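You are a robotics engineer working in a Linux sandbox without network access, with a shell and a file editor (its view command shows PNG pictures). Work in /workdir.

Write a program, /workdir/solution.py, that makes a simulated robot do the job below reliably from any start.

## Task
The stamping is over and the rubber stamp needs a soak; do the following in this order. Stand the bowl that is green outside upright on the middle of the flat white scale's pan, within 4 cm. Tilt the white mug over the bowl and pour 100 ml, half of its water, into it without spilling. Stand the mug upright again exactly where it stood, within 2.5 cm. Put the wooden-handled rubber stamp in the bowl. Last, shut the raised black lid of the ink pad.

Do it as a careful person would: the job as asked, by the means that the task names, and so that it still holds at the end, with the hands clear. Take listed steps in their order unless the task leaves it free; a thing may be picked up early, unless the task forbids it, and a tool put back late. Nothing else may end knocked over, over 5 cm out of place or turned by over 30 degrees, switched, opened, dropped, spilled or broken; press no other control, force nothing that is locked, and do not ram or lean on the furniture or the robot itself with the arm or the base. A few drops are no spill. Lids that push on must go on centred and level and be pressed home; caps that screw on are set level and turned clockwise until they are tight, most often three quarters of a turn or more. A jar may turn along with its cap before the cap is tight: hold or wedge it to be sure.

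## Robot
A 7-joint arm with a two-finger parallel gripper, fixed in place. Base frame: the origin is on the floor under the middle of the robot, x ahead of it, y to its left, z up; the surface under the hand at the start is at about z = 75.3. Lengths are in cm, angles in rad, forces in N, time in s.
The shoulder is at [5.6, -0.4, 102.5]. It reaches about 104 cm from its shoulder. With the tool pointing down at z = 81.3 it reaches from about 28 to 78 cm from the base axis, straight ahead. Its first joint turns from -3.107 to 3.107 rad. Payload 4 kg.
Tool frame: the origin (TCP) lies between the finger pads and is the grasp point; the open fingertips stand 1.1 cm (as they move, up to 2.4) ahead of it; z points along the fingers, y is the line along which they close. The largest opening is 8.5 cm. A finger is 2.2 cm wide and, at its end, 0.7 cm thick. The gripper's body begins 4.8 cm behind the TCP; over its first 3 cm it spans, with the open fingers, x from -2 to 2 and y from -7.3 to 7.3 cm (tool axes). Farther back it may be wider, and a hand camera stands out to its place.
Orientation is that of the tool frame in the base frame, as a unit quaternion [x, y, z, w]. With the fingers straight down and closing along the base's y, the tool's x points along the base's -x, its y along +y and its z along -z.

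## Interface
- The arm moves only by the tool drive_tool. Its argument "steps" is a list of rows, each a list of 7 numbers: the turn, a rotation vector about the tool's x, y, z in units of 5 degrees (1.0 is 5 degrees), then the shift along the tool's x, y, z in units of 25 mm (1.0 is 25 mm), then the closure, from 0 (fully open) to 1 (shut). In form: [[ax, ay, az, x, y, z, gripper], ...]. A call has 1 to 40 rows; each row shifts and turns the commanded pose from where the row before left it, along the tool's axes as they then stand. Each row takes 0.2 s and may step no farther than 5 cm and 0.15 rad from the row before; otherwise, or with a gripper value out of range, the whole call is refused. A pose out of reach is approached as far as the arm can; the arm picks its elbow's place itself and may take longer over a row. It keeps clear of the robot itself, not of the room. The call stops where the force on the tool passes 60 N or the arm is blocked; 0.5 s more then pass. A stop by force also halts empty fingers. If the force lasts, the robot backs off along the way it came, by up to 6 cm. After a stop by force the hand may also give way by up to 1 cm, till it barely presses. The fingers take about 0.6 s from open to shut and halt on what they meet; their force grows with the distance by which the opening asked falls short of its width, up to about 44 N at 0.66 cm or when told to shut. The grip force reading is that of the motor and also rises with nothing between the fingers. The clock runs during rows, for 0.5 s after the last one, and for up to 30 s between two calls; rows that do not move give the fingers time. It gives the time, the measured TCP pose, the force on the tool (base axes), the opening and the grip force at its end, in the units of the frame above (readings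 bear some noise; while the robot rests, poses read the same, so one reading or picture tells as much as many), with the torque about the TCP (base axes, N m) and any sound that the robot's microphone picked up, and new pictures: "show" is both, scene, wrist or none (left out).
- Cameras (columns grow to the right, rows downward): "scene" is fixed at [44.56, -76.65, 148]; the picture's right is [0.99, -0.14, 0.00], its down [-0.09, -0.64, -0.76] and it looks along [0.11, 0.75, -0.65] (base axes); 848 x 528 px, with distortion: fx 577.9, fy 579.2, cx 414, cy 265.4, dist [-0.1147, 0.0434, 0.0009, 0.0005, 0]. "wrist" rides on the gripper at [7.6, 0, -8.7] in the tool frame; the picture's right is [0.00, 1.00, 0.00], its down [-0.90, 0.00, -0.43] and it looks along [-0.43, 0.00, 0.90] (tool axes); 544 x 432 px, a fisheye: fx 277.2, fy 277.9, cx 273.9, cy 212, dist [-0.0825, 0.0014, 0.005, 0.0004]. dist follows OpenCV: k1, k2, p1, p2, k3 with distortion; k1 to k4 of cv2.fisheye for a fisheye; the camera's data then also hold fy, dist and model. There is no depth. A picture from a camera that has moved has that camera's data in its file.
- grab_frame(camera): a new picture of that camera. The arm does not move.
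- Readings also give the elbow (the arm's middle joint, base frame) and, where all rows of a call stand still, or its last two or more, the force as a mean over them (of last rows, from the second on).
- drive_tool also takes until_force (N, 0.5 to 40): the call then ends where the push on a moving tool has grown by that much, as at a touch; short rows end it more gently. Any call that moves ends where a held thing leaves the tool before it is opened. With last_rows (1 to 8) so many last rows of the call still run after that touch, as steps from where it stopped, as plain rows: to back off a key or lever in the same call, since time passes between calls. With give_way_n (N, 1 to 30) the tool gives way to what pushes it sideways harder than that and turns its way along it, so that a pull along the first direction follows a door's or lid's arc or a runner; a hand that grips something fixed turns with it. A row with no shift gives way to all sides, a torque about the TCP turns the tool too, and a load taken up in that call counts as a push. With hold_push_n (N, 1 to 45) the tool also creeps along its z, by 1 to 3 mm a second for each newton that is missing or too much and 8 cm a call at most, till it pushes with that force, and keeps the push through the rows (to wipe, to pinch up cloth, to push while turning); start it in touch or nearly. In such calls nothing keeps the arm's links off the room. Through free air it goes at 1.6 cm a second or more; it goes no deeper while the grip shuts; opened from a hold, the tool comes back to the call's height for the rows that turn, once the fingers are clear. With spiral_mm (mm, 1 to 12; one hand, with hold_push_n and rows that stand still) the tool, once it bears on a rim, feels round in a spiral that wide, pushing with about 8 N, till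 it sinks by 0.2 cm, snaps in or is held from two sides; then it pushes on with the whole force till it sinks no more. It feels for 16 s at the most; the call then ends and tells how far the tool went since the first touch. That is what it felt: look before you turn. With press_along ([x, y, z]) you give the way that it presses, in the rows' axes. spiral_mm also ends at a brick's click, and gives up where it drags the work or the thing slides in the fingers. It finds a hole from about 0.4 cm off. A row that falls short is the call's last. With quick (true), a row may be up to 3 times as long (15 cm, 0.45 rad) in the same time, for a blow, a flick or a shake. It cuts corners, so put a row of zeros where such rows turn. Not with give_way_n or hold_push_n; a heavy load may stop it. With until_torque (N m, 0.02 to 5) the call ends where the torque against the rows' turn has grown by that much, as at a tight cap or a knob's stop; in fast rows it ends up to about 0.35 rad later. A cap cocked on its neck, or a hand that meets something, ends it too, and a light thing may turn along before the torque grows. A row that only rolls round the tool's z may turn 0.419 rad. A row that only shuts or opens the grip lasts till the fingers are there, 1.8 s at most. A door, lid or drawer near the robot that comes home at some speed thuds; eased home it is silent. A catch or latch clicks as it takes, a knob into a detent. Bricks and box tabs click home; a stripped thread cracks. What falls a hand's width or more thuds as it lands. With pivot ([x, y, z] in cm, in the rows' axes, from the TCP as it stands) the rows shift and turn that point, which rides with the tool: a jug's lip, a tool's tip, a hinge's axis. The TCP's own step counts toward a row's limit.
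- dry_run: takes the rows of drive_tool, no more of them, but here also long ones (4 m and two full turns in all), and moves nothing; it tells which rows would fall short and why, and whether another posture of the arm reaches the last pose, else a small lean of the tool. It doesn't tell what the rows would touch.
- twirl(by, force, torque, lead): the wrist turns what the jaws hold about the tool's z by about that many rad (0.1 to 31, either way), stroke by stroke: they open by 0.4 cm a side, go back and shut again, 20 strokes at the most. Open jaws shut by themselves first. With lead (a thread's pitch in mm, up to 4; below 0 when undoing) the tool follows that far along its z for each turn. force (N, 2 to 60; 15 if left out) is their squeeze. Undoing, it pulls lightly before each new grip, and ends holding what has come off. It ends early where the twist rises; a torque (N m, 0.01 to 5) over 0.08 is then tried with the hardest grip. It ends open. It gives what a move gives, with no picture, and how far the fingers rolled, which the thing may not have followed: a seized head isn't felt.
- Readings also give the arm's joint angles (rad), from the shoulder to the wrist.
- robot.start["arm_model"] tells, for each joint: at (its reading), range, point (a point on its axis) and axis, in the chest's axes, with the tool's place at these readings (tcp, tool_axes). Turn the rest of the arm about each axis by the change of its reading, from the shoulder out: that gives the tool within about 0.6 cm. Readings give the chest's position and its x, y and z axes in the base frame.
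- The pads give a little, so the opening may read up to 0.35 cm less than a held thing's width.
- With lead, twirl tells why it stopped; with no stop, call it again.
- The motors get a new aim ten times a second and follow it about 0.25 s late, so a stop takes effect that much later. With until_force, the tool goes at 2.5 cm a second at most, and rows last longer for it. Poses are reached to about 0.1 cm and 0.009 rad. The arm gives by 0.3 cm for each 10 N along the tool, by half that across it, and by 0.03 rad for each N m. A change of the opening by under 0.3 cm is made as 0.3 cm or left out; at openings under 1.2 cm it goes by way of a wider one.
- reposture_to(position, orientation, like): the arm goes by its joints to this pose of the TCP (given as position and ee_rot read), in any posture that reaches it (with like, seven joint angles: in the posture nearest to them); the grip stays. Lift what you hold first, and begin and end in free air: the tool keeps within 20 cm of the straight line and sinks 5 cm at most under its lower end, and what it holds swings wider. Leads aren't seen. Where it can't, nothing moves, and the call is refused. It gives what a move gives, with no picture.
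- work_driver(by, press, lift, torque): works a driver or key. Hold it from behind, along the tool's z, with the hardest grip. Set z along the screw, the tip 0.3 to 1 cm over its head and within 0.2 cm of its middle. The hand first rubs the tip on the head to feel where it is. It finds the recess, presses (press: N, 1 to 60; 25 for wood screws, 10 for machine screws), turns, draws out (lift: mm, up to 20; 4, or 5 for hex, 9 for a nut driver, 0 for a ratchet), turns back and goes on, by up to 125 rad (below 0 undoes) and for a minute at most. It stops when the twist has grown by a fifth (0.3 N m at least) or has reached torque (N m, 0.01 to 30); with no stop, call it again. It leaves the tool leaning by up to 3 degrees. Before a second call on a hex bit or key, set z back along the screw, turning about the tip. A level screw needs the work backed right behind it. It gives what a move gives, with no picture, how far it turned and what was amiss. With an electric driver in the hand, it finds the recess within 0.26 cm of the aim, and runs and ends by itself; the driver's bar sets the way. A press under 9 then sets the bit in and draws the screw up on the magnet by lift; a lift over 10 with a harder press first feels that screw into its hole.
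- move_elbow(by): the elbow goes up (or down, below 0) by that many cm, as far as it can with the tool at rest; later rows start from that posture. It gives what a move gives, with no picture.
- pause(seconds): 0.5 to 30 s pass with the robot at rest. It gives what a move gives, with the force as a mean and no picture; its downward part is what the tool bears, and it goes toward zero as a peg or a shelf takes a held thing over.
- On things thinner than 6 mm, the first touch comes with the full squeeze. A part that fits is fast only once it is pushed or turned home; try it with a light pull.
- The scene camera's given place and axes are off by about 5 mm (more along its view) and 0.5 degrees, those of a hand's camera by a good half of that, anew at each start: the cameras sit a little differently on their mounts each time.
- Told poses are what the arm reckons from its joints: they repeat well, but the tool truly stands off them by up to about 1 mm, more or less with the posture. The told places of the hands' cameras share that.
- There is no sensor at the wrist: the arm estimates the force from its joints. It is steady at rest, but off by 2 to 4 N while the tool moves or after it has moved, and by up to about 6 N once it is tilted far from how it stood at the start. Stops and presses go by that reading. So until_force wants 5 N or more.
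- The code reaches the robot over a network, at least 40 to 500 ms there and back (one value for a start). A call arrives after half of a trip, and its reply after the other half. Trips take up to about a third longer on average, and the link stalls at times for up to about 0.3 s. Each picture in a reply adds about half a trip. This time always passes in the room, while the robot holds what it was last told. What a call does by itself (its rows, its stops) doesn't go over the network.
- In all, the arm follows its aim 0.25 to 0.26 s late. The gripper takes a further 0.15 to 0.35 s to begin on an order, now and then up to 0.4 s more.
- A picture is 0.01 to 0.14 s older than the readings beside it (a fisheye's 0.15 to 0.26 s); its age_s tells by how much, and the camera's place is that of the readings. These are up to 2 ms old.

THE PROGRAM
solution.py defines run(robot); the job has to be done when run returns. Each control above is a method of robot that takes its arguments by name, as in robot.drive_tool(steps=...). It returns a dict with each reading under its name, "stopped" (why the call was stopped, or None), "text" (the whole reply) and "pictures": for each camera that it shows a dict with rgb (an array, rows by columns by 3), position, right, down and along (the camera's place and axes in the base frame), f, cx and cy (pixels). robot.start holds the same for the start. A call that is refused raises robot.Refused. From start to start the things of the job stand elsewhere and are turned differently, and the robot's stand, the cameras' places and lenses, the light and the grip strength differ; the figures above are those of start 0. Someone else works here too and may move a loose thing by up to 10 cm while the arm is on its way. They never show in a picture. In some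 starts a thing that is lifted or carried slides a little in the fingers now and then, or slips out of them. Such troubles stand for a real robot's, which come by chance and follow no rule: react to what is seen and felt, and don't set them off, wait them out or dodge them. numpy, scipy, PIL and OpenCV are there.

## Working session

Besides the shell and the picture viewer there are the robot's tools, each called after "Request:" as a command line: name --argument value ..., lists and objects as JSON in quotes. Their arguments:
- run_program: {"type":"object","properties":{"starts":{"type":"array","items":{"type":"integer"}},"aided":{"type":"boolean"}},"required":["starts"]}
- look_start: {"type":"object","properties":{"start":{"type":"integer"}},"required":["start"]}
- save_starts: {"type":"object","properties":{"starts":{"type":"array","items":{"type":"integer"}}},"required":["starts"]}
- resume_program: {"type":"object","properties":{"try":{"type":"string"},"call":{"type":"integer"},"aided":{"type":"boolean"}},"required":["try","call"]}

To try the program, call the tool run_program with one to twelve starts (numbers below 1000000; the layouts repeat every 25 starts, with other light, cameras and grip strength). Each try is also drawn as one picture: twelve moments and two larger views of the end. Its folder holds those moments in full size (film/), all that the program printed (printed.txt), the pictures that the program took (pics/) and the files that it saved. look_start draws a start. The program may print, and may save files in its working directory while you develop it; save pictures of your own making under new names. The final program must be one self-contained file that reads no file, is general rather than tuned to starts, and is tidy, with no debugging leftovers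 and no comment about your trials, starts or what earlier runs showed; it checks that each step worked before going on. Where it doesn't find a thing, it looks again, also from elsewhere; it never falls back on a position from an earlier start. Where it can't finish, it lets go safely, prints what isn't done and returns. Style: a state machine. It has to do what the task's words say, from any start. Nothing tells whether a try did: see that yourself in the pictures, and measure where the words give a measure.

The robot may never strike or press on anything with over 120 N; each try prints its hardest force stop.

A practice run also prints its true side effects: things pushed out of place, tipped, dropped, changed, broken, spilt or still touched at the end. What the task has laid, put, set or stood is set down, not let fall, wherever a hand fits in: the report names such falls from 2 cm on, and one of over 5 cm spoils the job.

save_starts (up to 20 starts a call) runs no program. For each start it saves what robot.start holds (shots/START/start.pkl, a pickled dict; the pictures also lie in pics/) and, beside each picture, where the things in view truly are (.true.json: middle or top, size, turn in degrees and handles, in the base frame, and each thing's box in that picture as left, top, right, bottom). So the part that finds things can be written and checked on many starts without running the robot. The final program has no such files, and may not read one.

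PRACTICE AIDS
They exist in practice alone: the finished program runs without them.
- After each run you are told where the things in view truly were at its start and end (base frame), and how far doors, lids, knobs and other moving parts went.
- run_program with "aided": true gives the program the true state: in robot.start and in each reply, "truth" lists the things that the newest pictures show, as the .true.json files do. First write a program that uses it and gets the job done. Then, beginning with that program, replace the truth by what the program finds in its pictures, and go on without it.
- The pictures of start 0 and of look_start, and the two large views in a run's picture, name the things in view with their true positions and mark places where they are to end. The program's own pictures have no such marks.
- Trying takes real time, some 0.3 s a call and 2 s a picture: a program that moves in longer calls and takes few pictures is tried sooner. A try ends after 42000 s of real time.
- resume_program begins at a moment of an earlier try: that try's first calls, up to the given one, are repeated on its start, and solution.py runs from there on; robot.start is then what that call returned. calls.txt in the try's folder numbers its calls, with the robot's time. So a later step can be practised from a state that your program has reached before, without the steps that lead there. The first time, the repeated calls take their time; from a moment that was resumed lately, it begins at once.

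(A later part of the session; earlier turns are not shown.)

Request:
run_program --starts '[350,351,353,355,357,358,359,362,366,368,371,374]' --aided true

```text
start 350: the program ran to its end; ended at 314 s after 168 calls; force stops 0; side effects: none; picture: runs/021_start350/film.png
truly, at the start (base frame, cm): weighing bowl middle [77.0, 5.0, 77.5], turned 180.0 degrees; table scale pan top [83.0, -24.7, 76.8], turned 0.0 degrees; mug middle [62.1, -4.5, 79.7], turned 5.0 degrees; rubber stamp middle [65.8, -36.9, 78.9], turned 164.0 degrees; ink pad lid middle [50.4, -27.9, 79.6], turned to 100.0 degrees (shut 0.0, open 180.0); marker pen middle [42.8, 8.0, 75.9], turned 105.0 degrees; marker cap middle [37.8, 6.6, 75.9], turned 105.0 degrees; sponge middle [38.0, -2.0, 76.6]
truly, at the end (base frame, cm): weighing bowl middle [83.8, -24.9, 79.3], turned 146.0 degrees; table scale pan top [83.0, -24.7, 76.8], turned 0.0 degrees; mug middle [62.2, -4.6, 79.7], turned 4.0 degrees; rubber stamp middle [83.8, -24.8, 81.8], turned -180.0 degrees; ink pad lid middle [50.8, -33.1, 77.2], turned to -0.0 degrees (shut 0.0, open 180.0); lid middle [66.0, -16.0, 78.6], turned -172.0 degrees; batch card middle [50.5, -13.5, 75.1], turned -2.0 degrees; ink pad middle [50.8, -33.2, 75.8], turned 4.0 degrees; fitted cord lock slider middle [85.7, -7.7, 75.3], slid to -0.0 (shut 0.0, open 0.3); table scale middle [83.0, -26.5, 75.9], turned 0.0 degrees; sponge middle [38.0, -2.0, 76.6]; finished cord lock middle [84.5, -2.5, 75.3], turned -115.0 degrees; finished cord lock middle [86.5, -7.5, 75.3], turned -80.0 degrees; marker pen middle [42.8, 8.0, 75.9], turned 105.0 degrees; finished cord lock middle [90.0, -4.0, 75.3], turned -160.0 degrees; marker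 cap middle [37.8, 6.6, 75.9], turned 105.0 degrees
truly, parts that move: ink pad lid turns from 0 (shut) to 180 (open) degrees: 100 at the start, -0 to 100 on the way, -0 at the end; fitted cord lock slider slides from 0 (shut) to 3 (open) mm: -0 at the start, -0 to -0 on the way, -0 at the end; table scale tare button slides from 0 (shut) to 2 (open) mm: -0 at the start, -0 to -0 on the way, -0 at the end
pick_bowl: the bowl has been moved
Done; the scale showed 100 ml.

start 351: the program ran to its end; ended at 296 s after 154 calls; force stops 0; side effects: none; picture: runs/021_start351/film.png
truly, at the start (base frame, cm): weighing bowl middle [72.0, 5.0, 77.5], turned 180.0 degrees; table scale pan top [78.0, -24.7, 76.8], turned 0.0 degrees; mug middle [56.2, 2.0, 79.7], turned 180.0 degrees; rubber stamp middle [55.7, -53.9, 78.9], turned 22.0 degrees; ink pad lid middle [45.4, -27.9, 79.6], turned to 100.0 degrees (shut 0.0, open 180.0); flask cup middle [28.0, -57.0, 94.2], turned 180.0 degrees; ink pad middle [45.7, -33.2, 75.8], turned 4.0 degrees; vacuum flask middle [28.0, -57.0, 85.4], turned 180.0 degrees; batch card middle [45.5, -13.5, 75.1], turned -2.0 degrees; lid middle [61.0, -16.0, 78.6], turned -172.0 degrees; sponge middle [33.0, -2.0, 76.6]; sample box middle [61.0, -16.0, 76.9], turned -172.0 degrees
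truly, at the end (base frame, cm): weighing bowl middle [78.4, -24.5, 79.3], turned 149.0 degrees; table scale pan top [78.0, -24.7, 76.8], turned 0.0 degrees; mug middle [56.5, 1.9, 79.7], turned -180.0 degrees; rubber stamp middle [78.4, -24.5, 81.8], turned 30.0 degrees; ink pad lid middle [45.7, -33.1, 77.2], turned to -0.0 degrees (shut 0.0, open 180.0); lid middle [61.0, -16.0, 78.6], turned -172.0 degrees; sample box middle [61.0, -16.0, 76.9], turned -172.0 degrees; batch card middle [45.5, -13.5, 75.1], turned -2.0 degrees; fitted cord lock slider middle [78.7, -2.2, 75.3], slid to -0.0 (shut 0.0, open 0.3); finished cord lock middle [79.5, -2.5, 75.3], turned -115.0 degrees; fitted cord lock slider middle [80.7, -7.7, 75.3], slid to -0.0 (shut 0.0, open 0.3); finished cord lock middle [81.5, -7.5, 75.3], turned -80.0 degrees; sponge middle [33.0, -2.0, 76.6]; table scale middle [78.0, -26.5, 75.9], turned 0.0 degrees; marker pen middle [37.8, 8.0, 75.9], turned 105.0 degrees; ink pad middle [45.7, -33.2, 75.8], turned 4.0 degrees
truly, parts that move: ink pad lid turns from 0 (shut) to 180 (open) degrees: 100 at the start, -0 to 100 on the way, -0 at the end; table scale tare button slides from 0 (shut) to 2 (open) mm: -0 at the start, -0 to -0 on the way, -0 at the end; fitted cord lock slider slides from 0 (shut) to 3 (open) mm: -0 at the start, -0 to -0 on the way, -0 at the end
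Done; the scale showed 96 ml.

start 353: the program ran to its end; ended at 283 s after 154 calls; force stops 0; side effects: none; picture: runs/021_start353/film.png
truly, at the start (base frame, cm): weighing bowl middle [77.0, 0.0, 77.5], turned 180.0 degrees; table scale pan top [83.0, -29.7, 76.8], turned 0.0 degrees; mug middle [61.2, -3.0, 79.7], turned 180.0 degrees; rubber stamp middle [47.7, -52.5, 78.9], turned -173.0 degrees; ink pad lid middle [50.4, -32.9, 79.6], turned to 100.0 degrees (shut 0.0, open 180.0); sponge middle [38.0, -7.0, 76.6]; batch card middle [50.5, -18.5, 75.1], turned -2.0 degrees; marker pen middle [42.8, 3.0, 75.9], turned 105.0 degrees; marker cap middle [37.8, 1.6, 75.9], turned 105.0 degrees; lid middle [66.0, -21.0, 78.6], turned -172.0 degrees; sample box middle [66.0, -21.0, 76.9], turned -172.0 degrees; ink pad middle [50.7, -38.2, 75.8], turned 4.0 degrees
truly, at the end (base frame, cm): weighing bowl middle [83.1, -30.0, 79.3], turned -179.0 degrees; table scale pan top [83.0, -29.7, 76.8], turned 0.0 degrees; mug middle [61.4, -2.9, 79.7], turned -178.0 degrees; rubber stamp middle [83.1, -30.1, 81.8], turned -166.0 degrees; ink pad lid middle [50.7, -38.1, 77.2], turned to -0.0 degrees (shut 0.0, open 180.0); lid middle [66.0, -21.0, 78.6], turned -172.0 degrees; sample box middle [66.0, -21.0, 76.9], turned -172.0 degrees; batch card middle [50.5, -18.5, 75.1], turned -2.0 degrees; fitted cord lock slider middle [83.7, -7.2, 75.3], slid to -0.0 (shut 0.0, open 0.3); finished cord lock middle [84.5, -7.5, 75.3], turned -115.0 degrees; fitted cord lock slider middle [85.7, -12.7, 75.3], slid to -0.0 (shut 0.0, open 0.3); finished cord lock middle [86.5, -12.5, 75.3], turned -80.0 degrees; sponge middle [38.0, -7.0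, 76.6]; marker pen middle [42.8, 3.0, 75.9], turned 105.0 degrees; table scale middle [83.0, -31.5, 75.9], turned 0.0 degrees; ink pad middle [50.7, -38.1, 75.8], turned 4.0 degrees
truly, parts that move: ink pad lid turns from 0 (shut) to 180 (open) degrees: 100 at the start, -0 to 100 on the way, -0 at the end; fitted cord lock slider slides from 0 (shut) to 3 (open) mm: -0 at the start, -0 to -0 on the way, -0 at the end; table scale tare button slides from 0 (shut) to 2 (open) mm: -0 at the start, -0 to -0 on the way, -0 at the end
Done; the scale showed 102 ml.

start 355: the program ran to its end; ended at 306 s after 168 calls; force stops 0; side effects: none; picture: runs/021_start355/film.png
truly, at the start (base frame, cm): weighing bowl middle [90.0, 8.0, 77.5], turned 90.0 degrees; table scale pan top [60.3, 2.0, 76.8], turned -90.0 degrees; mug middle [87.0, 23.8, 79.7], turned 90.0 degrees; rubber stamp middle [36.6, 1.9, 78.9], turned 88.0 degrees; ink pad lid middle [57.1, 34.6, 79.6], turned to 100.0 degrees (shut 0.0, open 180.0); table scale tare button middle [49.9, -3.5, 76.9], slid to -0.0 (shut 0.0, open 0.2); table scale middle [58.5, 2.0, 75.9], turned -90.0 degrees
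truly, at the end (base frame, cm): weighing bowl middle [60.6, 2.2, 79.3], turned 102.0 degrees; table scale pan top [60.3, 2.0, 76.8], turned -90.0 degrees; mug middle [87.2, 24.2, 79.7], turned 90.0 degrees; rubber stamp middle [60.5, 2.2, 81.8], turned 91.0 degrees; ink pad lid middle [51.9, 34.3, 77.2], turned to -0.0 degrees (shut 0.0, open 180.0); lid middle [69.0, 19.0, 78.6], turned 98.0 degrees; sample box middle [69.0, 19.0, 76.9], turned 98.0 degrees; table scale middle [58.5, 2.0, 75.9], turned -90.0 degrees; table scale tare button middle [49.9, -3.5, 76.9], slid to -0.0 (shut 0.0, open 0.2); fitted cord lock slider middle [77.4, -0.7, 75.3], slid to -0.0 (shut 0.0, open 0.3); finished cord lock middle [77.5, -1.5, 75.3], turned -170.0 degrees; lid middle [71.5, -13.0, 78.1], turned 95.0 degrees; fitted cord lock slider middle [82.9, 1.3, 75.3], slid to -0.0 (shut 0.0, open 0.3); finished cord lock middle [82.5, 0.5, 75.3], turned 155.0 degrees; finished cord lock middle [76.5, -7.0, 75.3], turned 50.0 degrees; fitted cord lock slider middle [77.1, -7.5, 75.3], slid to -0.0 (shut 0.0, open 0.3)
truly, parts that move: ink pad lid turns from 0 (shut) to 180 (open) degrees: 100 at the start, -0 to 100 on the way, -0 at the end; table scale tare button slides from 0 (shut) to 2 (open) mm: -0 at the start, -0 to -0 on the way, -0 at the end; fitted cord lock slider slides from 0 (shut) to 3 (open) mm: -0 at the start, -0 to -0 on the way, -0 at the end
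Done; the scale showed 101 ml.

start 357: the program ran to its end; ended at 281 s after 164 calls; force stops 0; side effects: none; picture: runs/021_start357/film.png
truly, at the start (base frame, cm): weighing bowl middle [82.0, 5.0, 77.5], turned 180.0 degrees; table scale pan top [88.0, -24.7, 76.8], turned 0.0 degrees; mug middle [66.2, -4.7, 79.7], turned 5.0 degrees; rubber stamp middle [53.3, -42.9, 78.9], turned 21.0 degrees; ink pad lid middle [55.4, -27.9, 79.6], turned to 100.0 degrees (shut 0.0, open 180.0); batch card middle [55.5, -13.5, 75.1], turned -2.0 degrees; ink pad middle [55.8, -33.1, 75.8], turned 4.0 degrees; sponge middle [43.0, -2.0, 76.6]; flask cup middle [38.0, -57.0, 94.2], turned 180.0 degrees; lid middle [71.0, -16.0, 78.6], turned -172.0 degrees; sample box middle [71.0, -16.0, 76.9], turned -172.0 degrees; vacuum flask middle [38.0, -57.0, 85.4], turned 180.0 degrees; marker cap middle [42.8, 6.6, 75.9], turned 105.0 degrees; marker pen middle [47.8, 8.0, 75.9], turned 105.0 degrees
truly, at the end (base frame, cm): weighing bowl middle [87.9, -25.0, 79.3], turned -179.0 degrees; table scale pan top [88.0, -24.7, 76.8], turned 0.0 degrees; mug middle [66.2, -4.5, 79.7], turned 8.0 degrees; rubber stamp middle [87.9, -25.0, 81.8], turned 15.0 degrees; ink pad lid middle [55.8, -33.1, 77.2], turned to -0.0 degrees (shut 0.0, open 180.0); lid middle [71.0, -16.0, 78.6], turned -172.0 degrees; sample box middle [71.0, -16.0, 76.9], turned -172.0 degrees; batch card middle [55.5, -13.5, 75.1], turned -2.0 degrees; ink pad middle [55.8, -33.1, 75.8], turned 4.0 degrees; sponge middle [43.0, -2.0, 76.6]; table scale middle [88.0, -26.5, 75.9], turned 0.0 degrees; fitted cord lock slider middle [88.7, -2.1, 75.3], slid to -0.0 (shut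 0.0, open 0.3); fitted cord lock slider middle [90.7, -7.6, 75.3], slid to -0.0 (shut 0.0, open 0.3); finished cord lock middle [89.5, -2.5, 75.3], turned -115.0 degrees; marker pen middle [47.8, 8.0, 75.9], turned 105.0 degrees; finished cord lock middle [91.5, -7.5, 75.3], turned -80.0 degrees
truly, parts that move: ink pad lid turns from 0 (shut) to 180 (open) degrees: 100 at the start, -0 to 100 on the way, -0 at the end; fitted cord lock slider slides from 0 (shut) to 3 (open) mm: -0 at the start, -0 to -0 on the way, -0 at the end; table scale tare button slides from 0 (shut) to 2 (open) mm: -0 at the start, -0 to -0 on the way, -0 at the end
Done; the scale showed 101 ml.

start 358: the program ran to its end; ended at 337 s after 154 calls; force stops 0; side effects: none; picture: runs/021_start358/film.png
truly, at the start (base frame, cm): weighing bowl middle [58.0, -50.9, 77.5], turned 135.0 degrees; table scale pan top [41.2, -76.2, 76.8], turned -45.0 degrees; mug middle [44.7, -41.9, 79.7], turned 135.0 degrees; rubber stamp middle [25.0, -73.4, 78.9], turned -127.0 degrees; ink pad lid middle [15.9, -55.4, 79.6], turned to 100.0 degrees (shut 0.0, open 180.0); sponge middle [25.5, -28.3, 76.6]; batch card middle [26.2, -45.3, 75.1], turned -47.0 degrees; marker cap middle [31.4, -22.1, 75.9], turned 60.0 degrees; marker pen middle [35.9, -24.6, 75.9], turned 60.0 degrees; ink pad middle [12.5, -59.3, 75.8], turned -41.0 degrees
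truly, at the end (base frame, cm): weighing bowl middle [41.7, -76.4, 79.3], turned 84.0 degrees; table scale pan top [41.2, -76.2, 76.8], turned -45.0 degrees; mug middle [44.7, -42.1, 79.7], turned 138.0 degrees; rubber stamp middle [41.6, -76.4, 81.8], turned -137.0 degrees; ink pad lid middle [12.5, -59.4, 77.2], turned to -0.0 degrees (shut 0.0, open 180.0); lid middle [35.4, -58.0, 78.6], turned 143.0 degrees; sample box middle [35.4, -58.0, 76.9], turned 143.0 degrees; batch card middle [26.2, -45.3, 75.1], turned -47.0 degrees; fitted cord lock slider middle [57.7, -60.7, 75.3], slid to -0.0 (shut 0.0, open 0.3); finished cord lock middle [58.0, -61.5, 75.3], turned -160.0 degrees; fitted cord lock slider middle [55.2, -66.0, 75.3], slid to -0.0 (shut 0.0, open 0.3); finished cord lock middle [55.9, -66.5, 75.3], turned -125.0 degrees; sponge middle [25.5, -28.3, 76.6]; table scale middle [40.0, -77.4, 75.9], turned -45.0 degrees; marker pen middle [35.9, -24.6, 75.9], turned 60.0 degrees; ink pad middle [12.4, -59.4, 75.8], turned -41.0 degrees
truly, parts that move: ink pad lid turns from 0 (shut) to 180 (open) degrees: 100 at the start, -0 to 100 on the way, -0 at the end; table scale tare button slides from 0 (shut) to 2 (open) mm: -0 at the start, -0 to -0 on the way, -0 at the end; fitted cord lock slider slides from 0 (shut) to 3 (open) mm: -0 at the start, -0 to -0 on the way, -0 at the end
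Done; the scale showed 98 ml.

start 359: the program ran to its end; ended at 264 s after 154 calls; force stops 0; side effects: none; picture: runs/021_start359/film.png
truly, at the start (base frame, cm): weighing bowl middle [82.0, 5.0, 77.5], turned 180.0 degrees; table scale pan top [88.0, -24.7, 76.8], turned 0.0 degrees; mug middle [66.2, 2.0, 79.7], turned 180.0 degrees; rubber stamp middle [71.8, -39.3, 78.9], turned 72.0 degrees; ink pad lid middle [55.4, -27.9, 79.6], turned to 100.0 degrees (shut 0.0, open 180.0); marker pen middle [47.8, 8.0, 75.9], turned 105.0 degrees; marker cap middle [42.8, 6.5, 75.9], turned 105.0 degrees; sponge middle [43.0, -2.0, 76.6]; batch card middle [55.5, -13.5, 75.1], turned -2.0 degrees
truly, at the end (base frame, cm): weighing bowl middle [88.4, -25.0, 79.3], turned -178.0 degrees; table scale pan top [88.0, -24.7, 76.8], turned 0.0 degrees; mug middle [66.3, 1.9, 79.7], turned -180.0 degrees; rubber stamp middle [88.4, -24.9, 81.8], turned 104.0 degrees; ink pad lid middle [55.8, -33.1, 77.2], turned to -0.0 degrees (shut 0.0, open 180.0); lid middle [71.0, -16.0, 78.6], turned -172.0 degrees; sample box middle [71.0, -16.0, 76.9], turned -172.0 degrees; batch card middle [55.5, -13.5, 75.1], turned -2.0 degrees; fitted cord lock slider middle [88.7, -2.2, 75.3], slid to -0.0 (shut 0.0, open 0.3); finished cord lock middle [89.5, -2.5, 75.3], turned -115.0 degrees; fitted cord lock slider middle [90.7, -7.7, 75.3], slid to -0.0 (shut 0.0, open 0.3); finished cord lock middle [91.5, -7.5, 75.3], turned -80.0 degrees; sponge middle [43.0, -2.0, 76.6]; table scale middle [88.0, -26.5, 75.9], turned 0.0 degrees; ink pad middle [55.8, -33.2, 75.8], turned 4.0 degrees; marker pen middle [47.8, 8.0, 75.9], turned 105.0 degrees
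truly, parts that move: ink pad lid turns from 0 (shut) to 180 (open) degrees: 100 at the start, -0 to 100 on the way, -0 at the end; table scale tare button slides from 0 (shut) to 2 (open) mm: -0 at the start, -0 to -0 on the way, -0 at the end; fitted cord lock slider slides from 0 (shut) to 3 (open) mm: -0 at the start, -0 to -0 on the way, -0 at the end
Done; the scale showed 99 ml.

start 362: the program ran to its end; ended at 312 s after 175 calls; force stops 0; side effects: none; picture: runs/021_start362/film.png
truly, at the start (base frame, cm): weighing bowl middle [90.0, 8.0, 77.5], turned 90.0 degrees; table scale pan top [60.3, 2.0, 76.8], turned -90.0 degrees; mug middle [81.3, 29.4, 79.7], turned 94.0 degrees; rubber stamp middle [42.1, 0.3, 78.9], turned -178.0 degrees; ink pad lid middle [57.1, 34.6, 79.6], turned to 100.0 degrees (shut 0.0, open 180.0); flask cup middle [28.0, 52.0, 94.2], turned 90.0 degrees; ink pad middle [51.8, 34.3, 75.8], turned -86.0 degrees; vacuum flask middle [28.0, 52.0, 85.4], turned 90.0 degrees; lid middle [69.0, 19.0, 78.6], turned 98.0 degrees; table scale tare button middle [49.9, -3.5, 76.9], slid to -0.0 (shut 0.0, open 0.2); table scale middle [58.5, 2.0, 75.9], turned -90.0 degrees; sample box middle [69.0, 19.0, 76.9], turned 98.0 degrees
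truly, at the end (base frame, cm): weighing bowl middle [60.9, 1.9, 79.3], turned 79.0 degrees; table scale pan top [60.3, 2.0, 76.8], turned -90.0 degrees; mug middle [81.3, 29.5, 79.7], turned 93.0 degrees; rubber stamp middle [60.9, 1.9, 81.8], turned 151.0 degrees; ink pad lid middle [51.9, 34.3, 77.2], turned to -0.0 degrees (shut 0.0, open 180.0); lid middle [69.0, 19.0, 78.6], turned 98.0 degrees; table scale middle [58.5, 2.0, 75.9], turned -90.0 degrees; table scale tare button middle [49.9, -3.5, 76.9], slid to -0.0 (shut 0.0, open 0.2); fitted cord lock slider middle [77.4, -0.7, 75.3], slid to -0.0 (shut 0.0, open 0.3); finished cord lock middle [77.5, -1.5, 75.3], turned -170.0 degrees; ink pad middle [51.8, 34.3, 75.8], turned -86.0 degrees; lid middle [71.5, -13.0, 78.1], turned 95.0 degrees; fitted cord lock slider middle [82.9, 1.3, 75.3], slid to -0.0 (shut 0.0, open 0.3); finished cord lock middle [82.5, 0.5, 75.3], turned 155.0 degrees; batch card middle [71.5, 34.5, 75.1], turned -92.0 degrees; finished cord lock middle [76.5, -7.0, 75.3], turned 50.0 degrees
truly, parts that move: ink pad lid turns from 0 (shut) to 180 (open) degrees: 100 at the start, -0 to 100 on the way, -0 at the end; table scale tare button slides from 0 (shut) to 2 (open) mm: -0 at the start, -0 to -0 on the way, -0 at the end; fitted cord lock slider slides from 0 (shut) to 3 (open) mm: -0 at the start, -0 to -0 on the way, -0 at the end
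place_stamp: the stamp has slipped out of the fingers
Done; the scale showed 96 ml.

start 366: the program ran to its end; ended at 318 s after 157 calls; force stops 0; side effects: none; picture: runs/021_start366/film.png
truly, at the start (base frame, cm): weighing bowl middle [77.0, 5.0, 77.5], turned 180.0 degrees; table scale pan top [83.0, -24.7, 76.8], turned 0.0 degrees; mug middle [61.2, 2.0, 79.7], turned -180.0 degrees; rubber stamp middle [67.8, -50.6, 78.9], turned -133.0 degrees; ink pad lid middle [50.4, -27.9, 79.6], turned to 100.0 degrees (shut 0.0, open 180.0); marker cap middle [37.8, 6.6, 75.9], turned 105.0 degrees; marker pen middle [42.8, 8.0, 75.9], turned 105.0 degrees; sponge middle [38.0, -2.0, 76.6]
truly, at the end (base frame, cm): weighing bowl middle [83.7, -24.6, 79.3], turned 130.0 degrees; table scale pan top [83.0, -24.7, 76.8], turned 0.0 degrees; mug middle [61.0, 2.0, 79.7], turned 180.0 degrees; rubber stamp middle [83.7, -24.7, 81.8], turned -135.0 degrees; ink pad lid middle [50.8, -33.1, 77.2], turned to -0.0 degrees (shut 0.0, open 180.0); lid middle [66.0, -16.0, 78.6], turned -172.0 degrees; sample box middle [66.0, -16.0, 76.9], turned -172.0 degrees; batch card middle [50.5, -13.5, 75.1], turned -2.0 degrees; fitted cord lock slider middle [83.7, -2.1, 75.3], slid to -0.0 (shut 0.0, open 0.3); finished cord lock middle [84.5, -2.5, 75.3], turned -115.0 degrees; fitted cord lock slider middle [85.7, -7.6, 75.3], slid to -0.0 (shut 0.0, open 0.3); finished cord lock middle [86.5, -7.5, 75.3], turned -80.0 degrees; sponge middle [38.0, -2.0, 76.6]; table scale middle [83.0, -26.5, 75.9], turned 0.0 degrees; marker pen middle [42.8, 8.0, 75.9], turned 105.0 degrees; ink pad middle [50.8, -33.1, 75.8], turned 4.0 degrees
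truly, parts that move: ink pad lid turns from 0 (shut) to 180 (open) degrees: 100 at the start, -0 to 100 on the way, -0 at the end; table scale tare button slides from 0 (shut) to 2 (open) mm: -0 at the start, -0 to -0 on the way, -0 at the end; fitted cord lock slider slides from 0 (shut) to 3 (open) mm: -0 at the start, -0 to -0 on the way, -0 at the end
Done; the scale showed 101 ml.

start 368: the program ran to its end; ended at 312 s after 193 calls; force stops 0; side effects: bowl tipped; spilled 74 ml or g; something was spilt; picture: runs/021_start368/film.png
truly, at the start (base frame, cm): weighing bowl middle [77.0, 5.0, 77.5], turned 180.0 degrees; table scale pan top [83.0, -24.7, 76.8], turned 0.0 degrees; mug middle [61.2, 2.0, 79.7], turned 180.0 degrees; rubber stamp middle [48.4, -24.0, 78.9], turned -13.0 degrees; ink pad lid middle [50.4, -27.9, 79.6], turned to 100.0 degrees (shut 0.0, open 180.0); marker pen middle [42.8, 8.0, 75.9], turned 105.0 degrees; marker cap middle [37.8, 6.6, 75.9], turned 105.0 degrees; sponge middle [38.0, -2.0, 76.6]; batch card middle [50.5, -13.5, 75.1], turned -2.0 degrees; lid middle [66.0, -16.0, 78.6], turned -172.0 degrees
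truly, at the end (base frame, cm): weighing bowl middle [93.0, -24.1, 78.8], turned -172.0 degrees; table scale pan top [83.0, -24.7, 76.8], turned 0.0 degrees; mug middle [61.2, 1.7, 79.7], turned 175.0 degrees; rubber stamp middle [80.6, -20.9, 78.4], turned 30.0 degrees; ink pad lid middle [50.8, -33.1, 77.2], turned to -0.0 degrees (shut 0.0, open 180.0); lid middle [66.0, -16.0, 78.6], turned -172.0 degrees; sample box middle [66.0, -16.0, 76.9], turned -172.0 degrees; batch card middle [50.6, -13.4, 75.1], turned -1.0 degrees; fitted cord lock slider middle [85.7, -7.7, 75.3], slid to -0.0 (shut 0.0, open 0.3); fitted cord lock slider middle [83.7, -2.2, 75.3], slid to -0.0 (shut 0.0, open 0.3); finished cord lock middle [84.5, -2.5, 75.3], turned -115.0 degrees; finished cord lock middle [86.5, -7.5, 75.3], turned -80.0 degrees; table scale middle [83.0, -26.5, 75.9], turned 0.0 degrees; finished cord lock middle [90.0, -4.0, 75.3], turned -160.0 degrees; finished cord lock middle [92.0, -8.5, 75.3], turned 140.0 degrees; ink pad middle [50.8, -33.2, 75.8], turned 4.0 degrees
truly, parts that move: ink pad lid turns from 0 (shut) to 180 (open) degrees: 100 at the start, -0 to 100 on the way, -0 at the end; table scale tare button slides from 0 (shut) to 2 (open) mm: -0 at the start, -0 to -0 on the way, -0 at the end; fitted cord lock slider slides from 0 (shut) to 3 (open) mm: -0 at the start, -0 to -0 on the way, -0 at the end
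place_stamp: the stamp has slipped out of the fingers
pick_stamp: the fingers met something on their way to the stamp
Done; the scale showed 97 ml.

start 371: the program ran to its end; ended at 332 s after 177 calls; force stops 0; side effects: none; picture: runs/021_start371/film.png
truly, at the start (base frame, cm): weighing bowl middle [90.0, 8.0, 77.5], turned 90.0 degrees; table scale pan top [60.3, 2.0, 76.8], turned -90.0 degrees; mug middle [87.0, 23.8, 79.7], turned 90.0 degrees; rubber stamp middle [37.8, 1.1, 78.9], turned 23.0 degrees; ink pad lid middle [57.1, 34.6, 79.6], turned to 100.0 degrees (shut 0.0, open 180.0); flask cup middle [28.0, 52.0, 94.2], turned 90.0 degrees; vacuum flask middle [28.0, 52.0, 85.4], turned 90.0 degrees; ink pad middle [51.9, 34.2, 75.8], turned -86.0 degrees
truly, at the end (base frame, cm): weighing bowl middle [60.9, 2.4, 79.3], turned 102.0 degrees; table scale pan top [60.3, 2.0, 76.8], turned -90.0 degrees; mug middle [86.4, 23.5, 79.7], turned 102.0 degrees; rubber stamp middle [60.9, 2.4, 81.8], turned 32.0 degrees; ink pad lid middle [51.9, 34.3, 77.2], turned to -0.0 degrees (shut 0.0, open 180.0); lid middle [69.0, 19.0, 78.6], turned 98.0 degrees; table scale middle [58.5, 2.0, 75.9], turned -90.0 degrees; fitted cord lock slider middle [77.4, -0.7, 75.3], slid to -0.0 (shut 0.0, open 0.3); finished cord lock middle [77.5, -1.5, 75.3], turned -170.0 degrees; fitted cord lock slider middle [82.9, 1.3, 75.3], slid to -0.0 (shut 0.0, open 0.3); finished cord lock middle [82.5, 0.5, 75.3], turned 155.0 degrees; finished cord lock middle [76.5, -7.0, 75.3], turned 50.0 degrees; finished cord lock middle [81.0, -5.0, 75.3], turned 110.0 degrees; lid middle [71.5, -13.0, 78.1], turned 95.0 degrees; fitted cord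 lock slider middle [77.1, -7.5, 75.3], slid to -0.0 (shut 0.0, open 0.3); fitted cord lock slider middle [81.8, -4.7, 75.3], slid to -0.0 (shut 0.0, open 0.3)
truly, parts that move: ink pad lid turns from 0 (shut) to 180 (open) degrees: 100 at the start, -0 to 100 on the way, -0 at the end; table scale tare button slides from 0 (shut) to 2 (open) mm: -0 at the start, -0 to -0 on the way, -0 at the end; fitted cord lock slider slides from 0 (shut) to 3 (open) mm: -0 at the start, -0 to -0 on the way, -0 at the end
weigh: the arm was stopped on its way
recover: the mug has slipped out of the fingers
Done; the scale showed 101 ml.

start 374: the program ran to its end; ended at 282 s after 154 calls; force stops 0; side effects: none; picture: runs/021_start374/film.png
truly, at the start (base frame, cm): weighing bowl middle [77.0, 5.0, 77.5], turned 180.0 degrees; table scale pan top [83.0, -24.7, 76.8], turned 0.0 degrees; mug middle [61.2, 2.0, 79.7], turned 180.0 degrees; rubber stamp middle [61.5, -30.2, 78.9], turned -24.0 degrees; ink pad lid middle [50.4, -27.9, 79.6], turned to 100.0 degrees (shut 0.0, open 180.0); marker pen middle [42.8, 8.0, 75.9], turned 105.0 degrees; marker cap middle [37.8, 6.6, 75.9], turned 105.0 degrees; sponge middle [38.0, -2.0, 76.6]
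truly, at the end (base frame, cm): weighing bowl middle [83.1, -25.1, 79.3], turned -180.0 degrees; table scale pan top [83.0, -24.7, 76.8], turned 0.0 degrees; mug middle [61.3, 1.9, 79.7], turned 180.0 degrees; rubber stamp middle [83.1, -25.1, 81.8], turned -44.0 degrees; ink pad lid middle [50.7, -33.1, 77.2], turned to -0.0 degrees (shut 0.0, open 180.0); lid middle [66.0, -16.0, 78.6], turned -172.0 degrees; sample box middle [66.0, -16.0, 76.9], turned -172.0 degrees; batch card middle [50.5, -13.5, 75.1], turned -2.0 degrees; fitted cord lock slider middle [83.7, -2.2, 75.3], slid to -0.0 (shut 0.0, open 0.3); finished cord lock middle [84.5, -2.5, 75.3], turned -115.0 degrees; fitted cord lock slider middle [85.7, -7.7, 75.3], slid to -0.0 (shut 0.0, open 0.3); finished cord lock middle [86.5, -7.5, 75.3], turned -80.0 degrees; sponge middle [38.0, -2.0, 76.6]; marker pen middle [42.8, 8.0, 75.9], turned 105.0 degrees; table scale middle [83.0, -26.5, 75.9], turned 0.0 degrees; ink pad middle [50.7, -33.2, 75.8], turned 4.0 degrees
truly, parts that move: ink pad lid turns from 0 (shut) to 180 (open) degrees: 100 at the start, -0 to 100 on the way, -0 at the end; table scale tare button slides from 0 (shut) to 2 (open) mm: -0 at the start, -0 to -0 on the way, -0 at the end; fitted cord lock slider slides from 0 (shut) to 3 (open) mm: -0 at the start, -0 to -0 on the way, -0 at the end
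Done; the scale showed 99 ml.
```

```bash
cd /workdir && ls && wc -l src/*.py && ls runs | tail -15
```

```text
build.sh
dev
pics
runs
shots
solution.py
src
start0
tmp
  162 src/1_geometry.py
  329 src/2_vision.py
  194 src/3_arm.py
  515 src/4_job.py
 1200 total
020_start326
020_start332
020_start337
021_start350
021_start351
021_start353
021_start355
021_start357
021_start358
021_start359
021_start362
021_start366
021_start368
021_start371
021_start374
```

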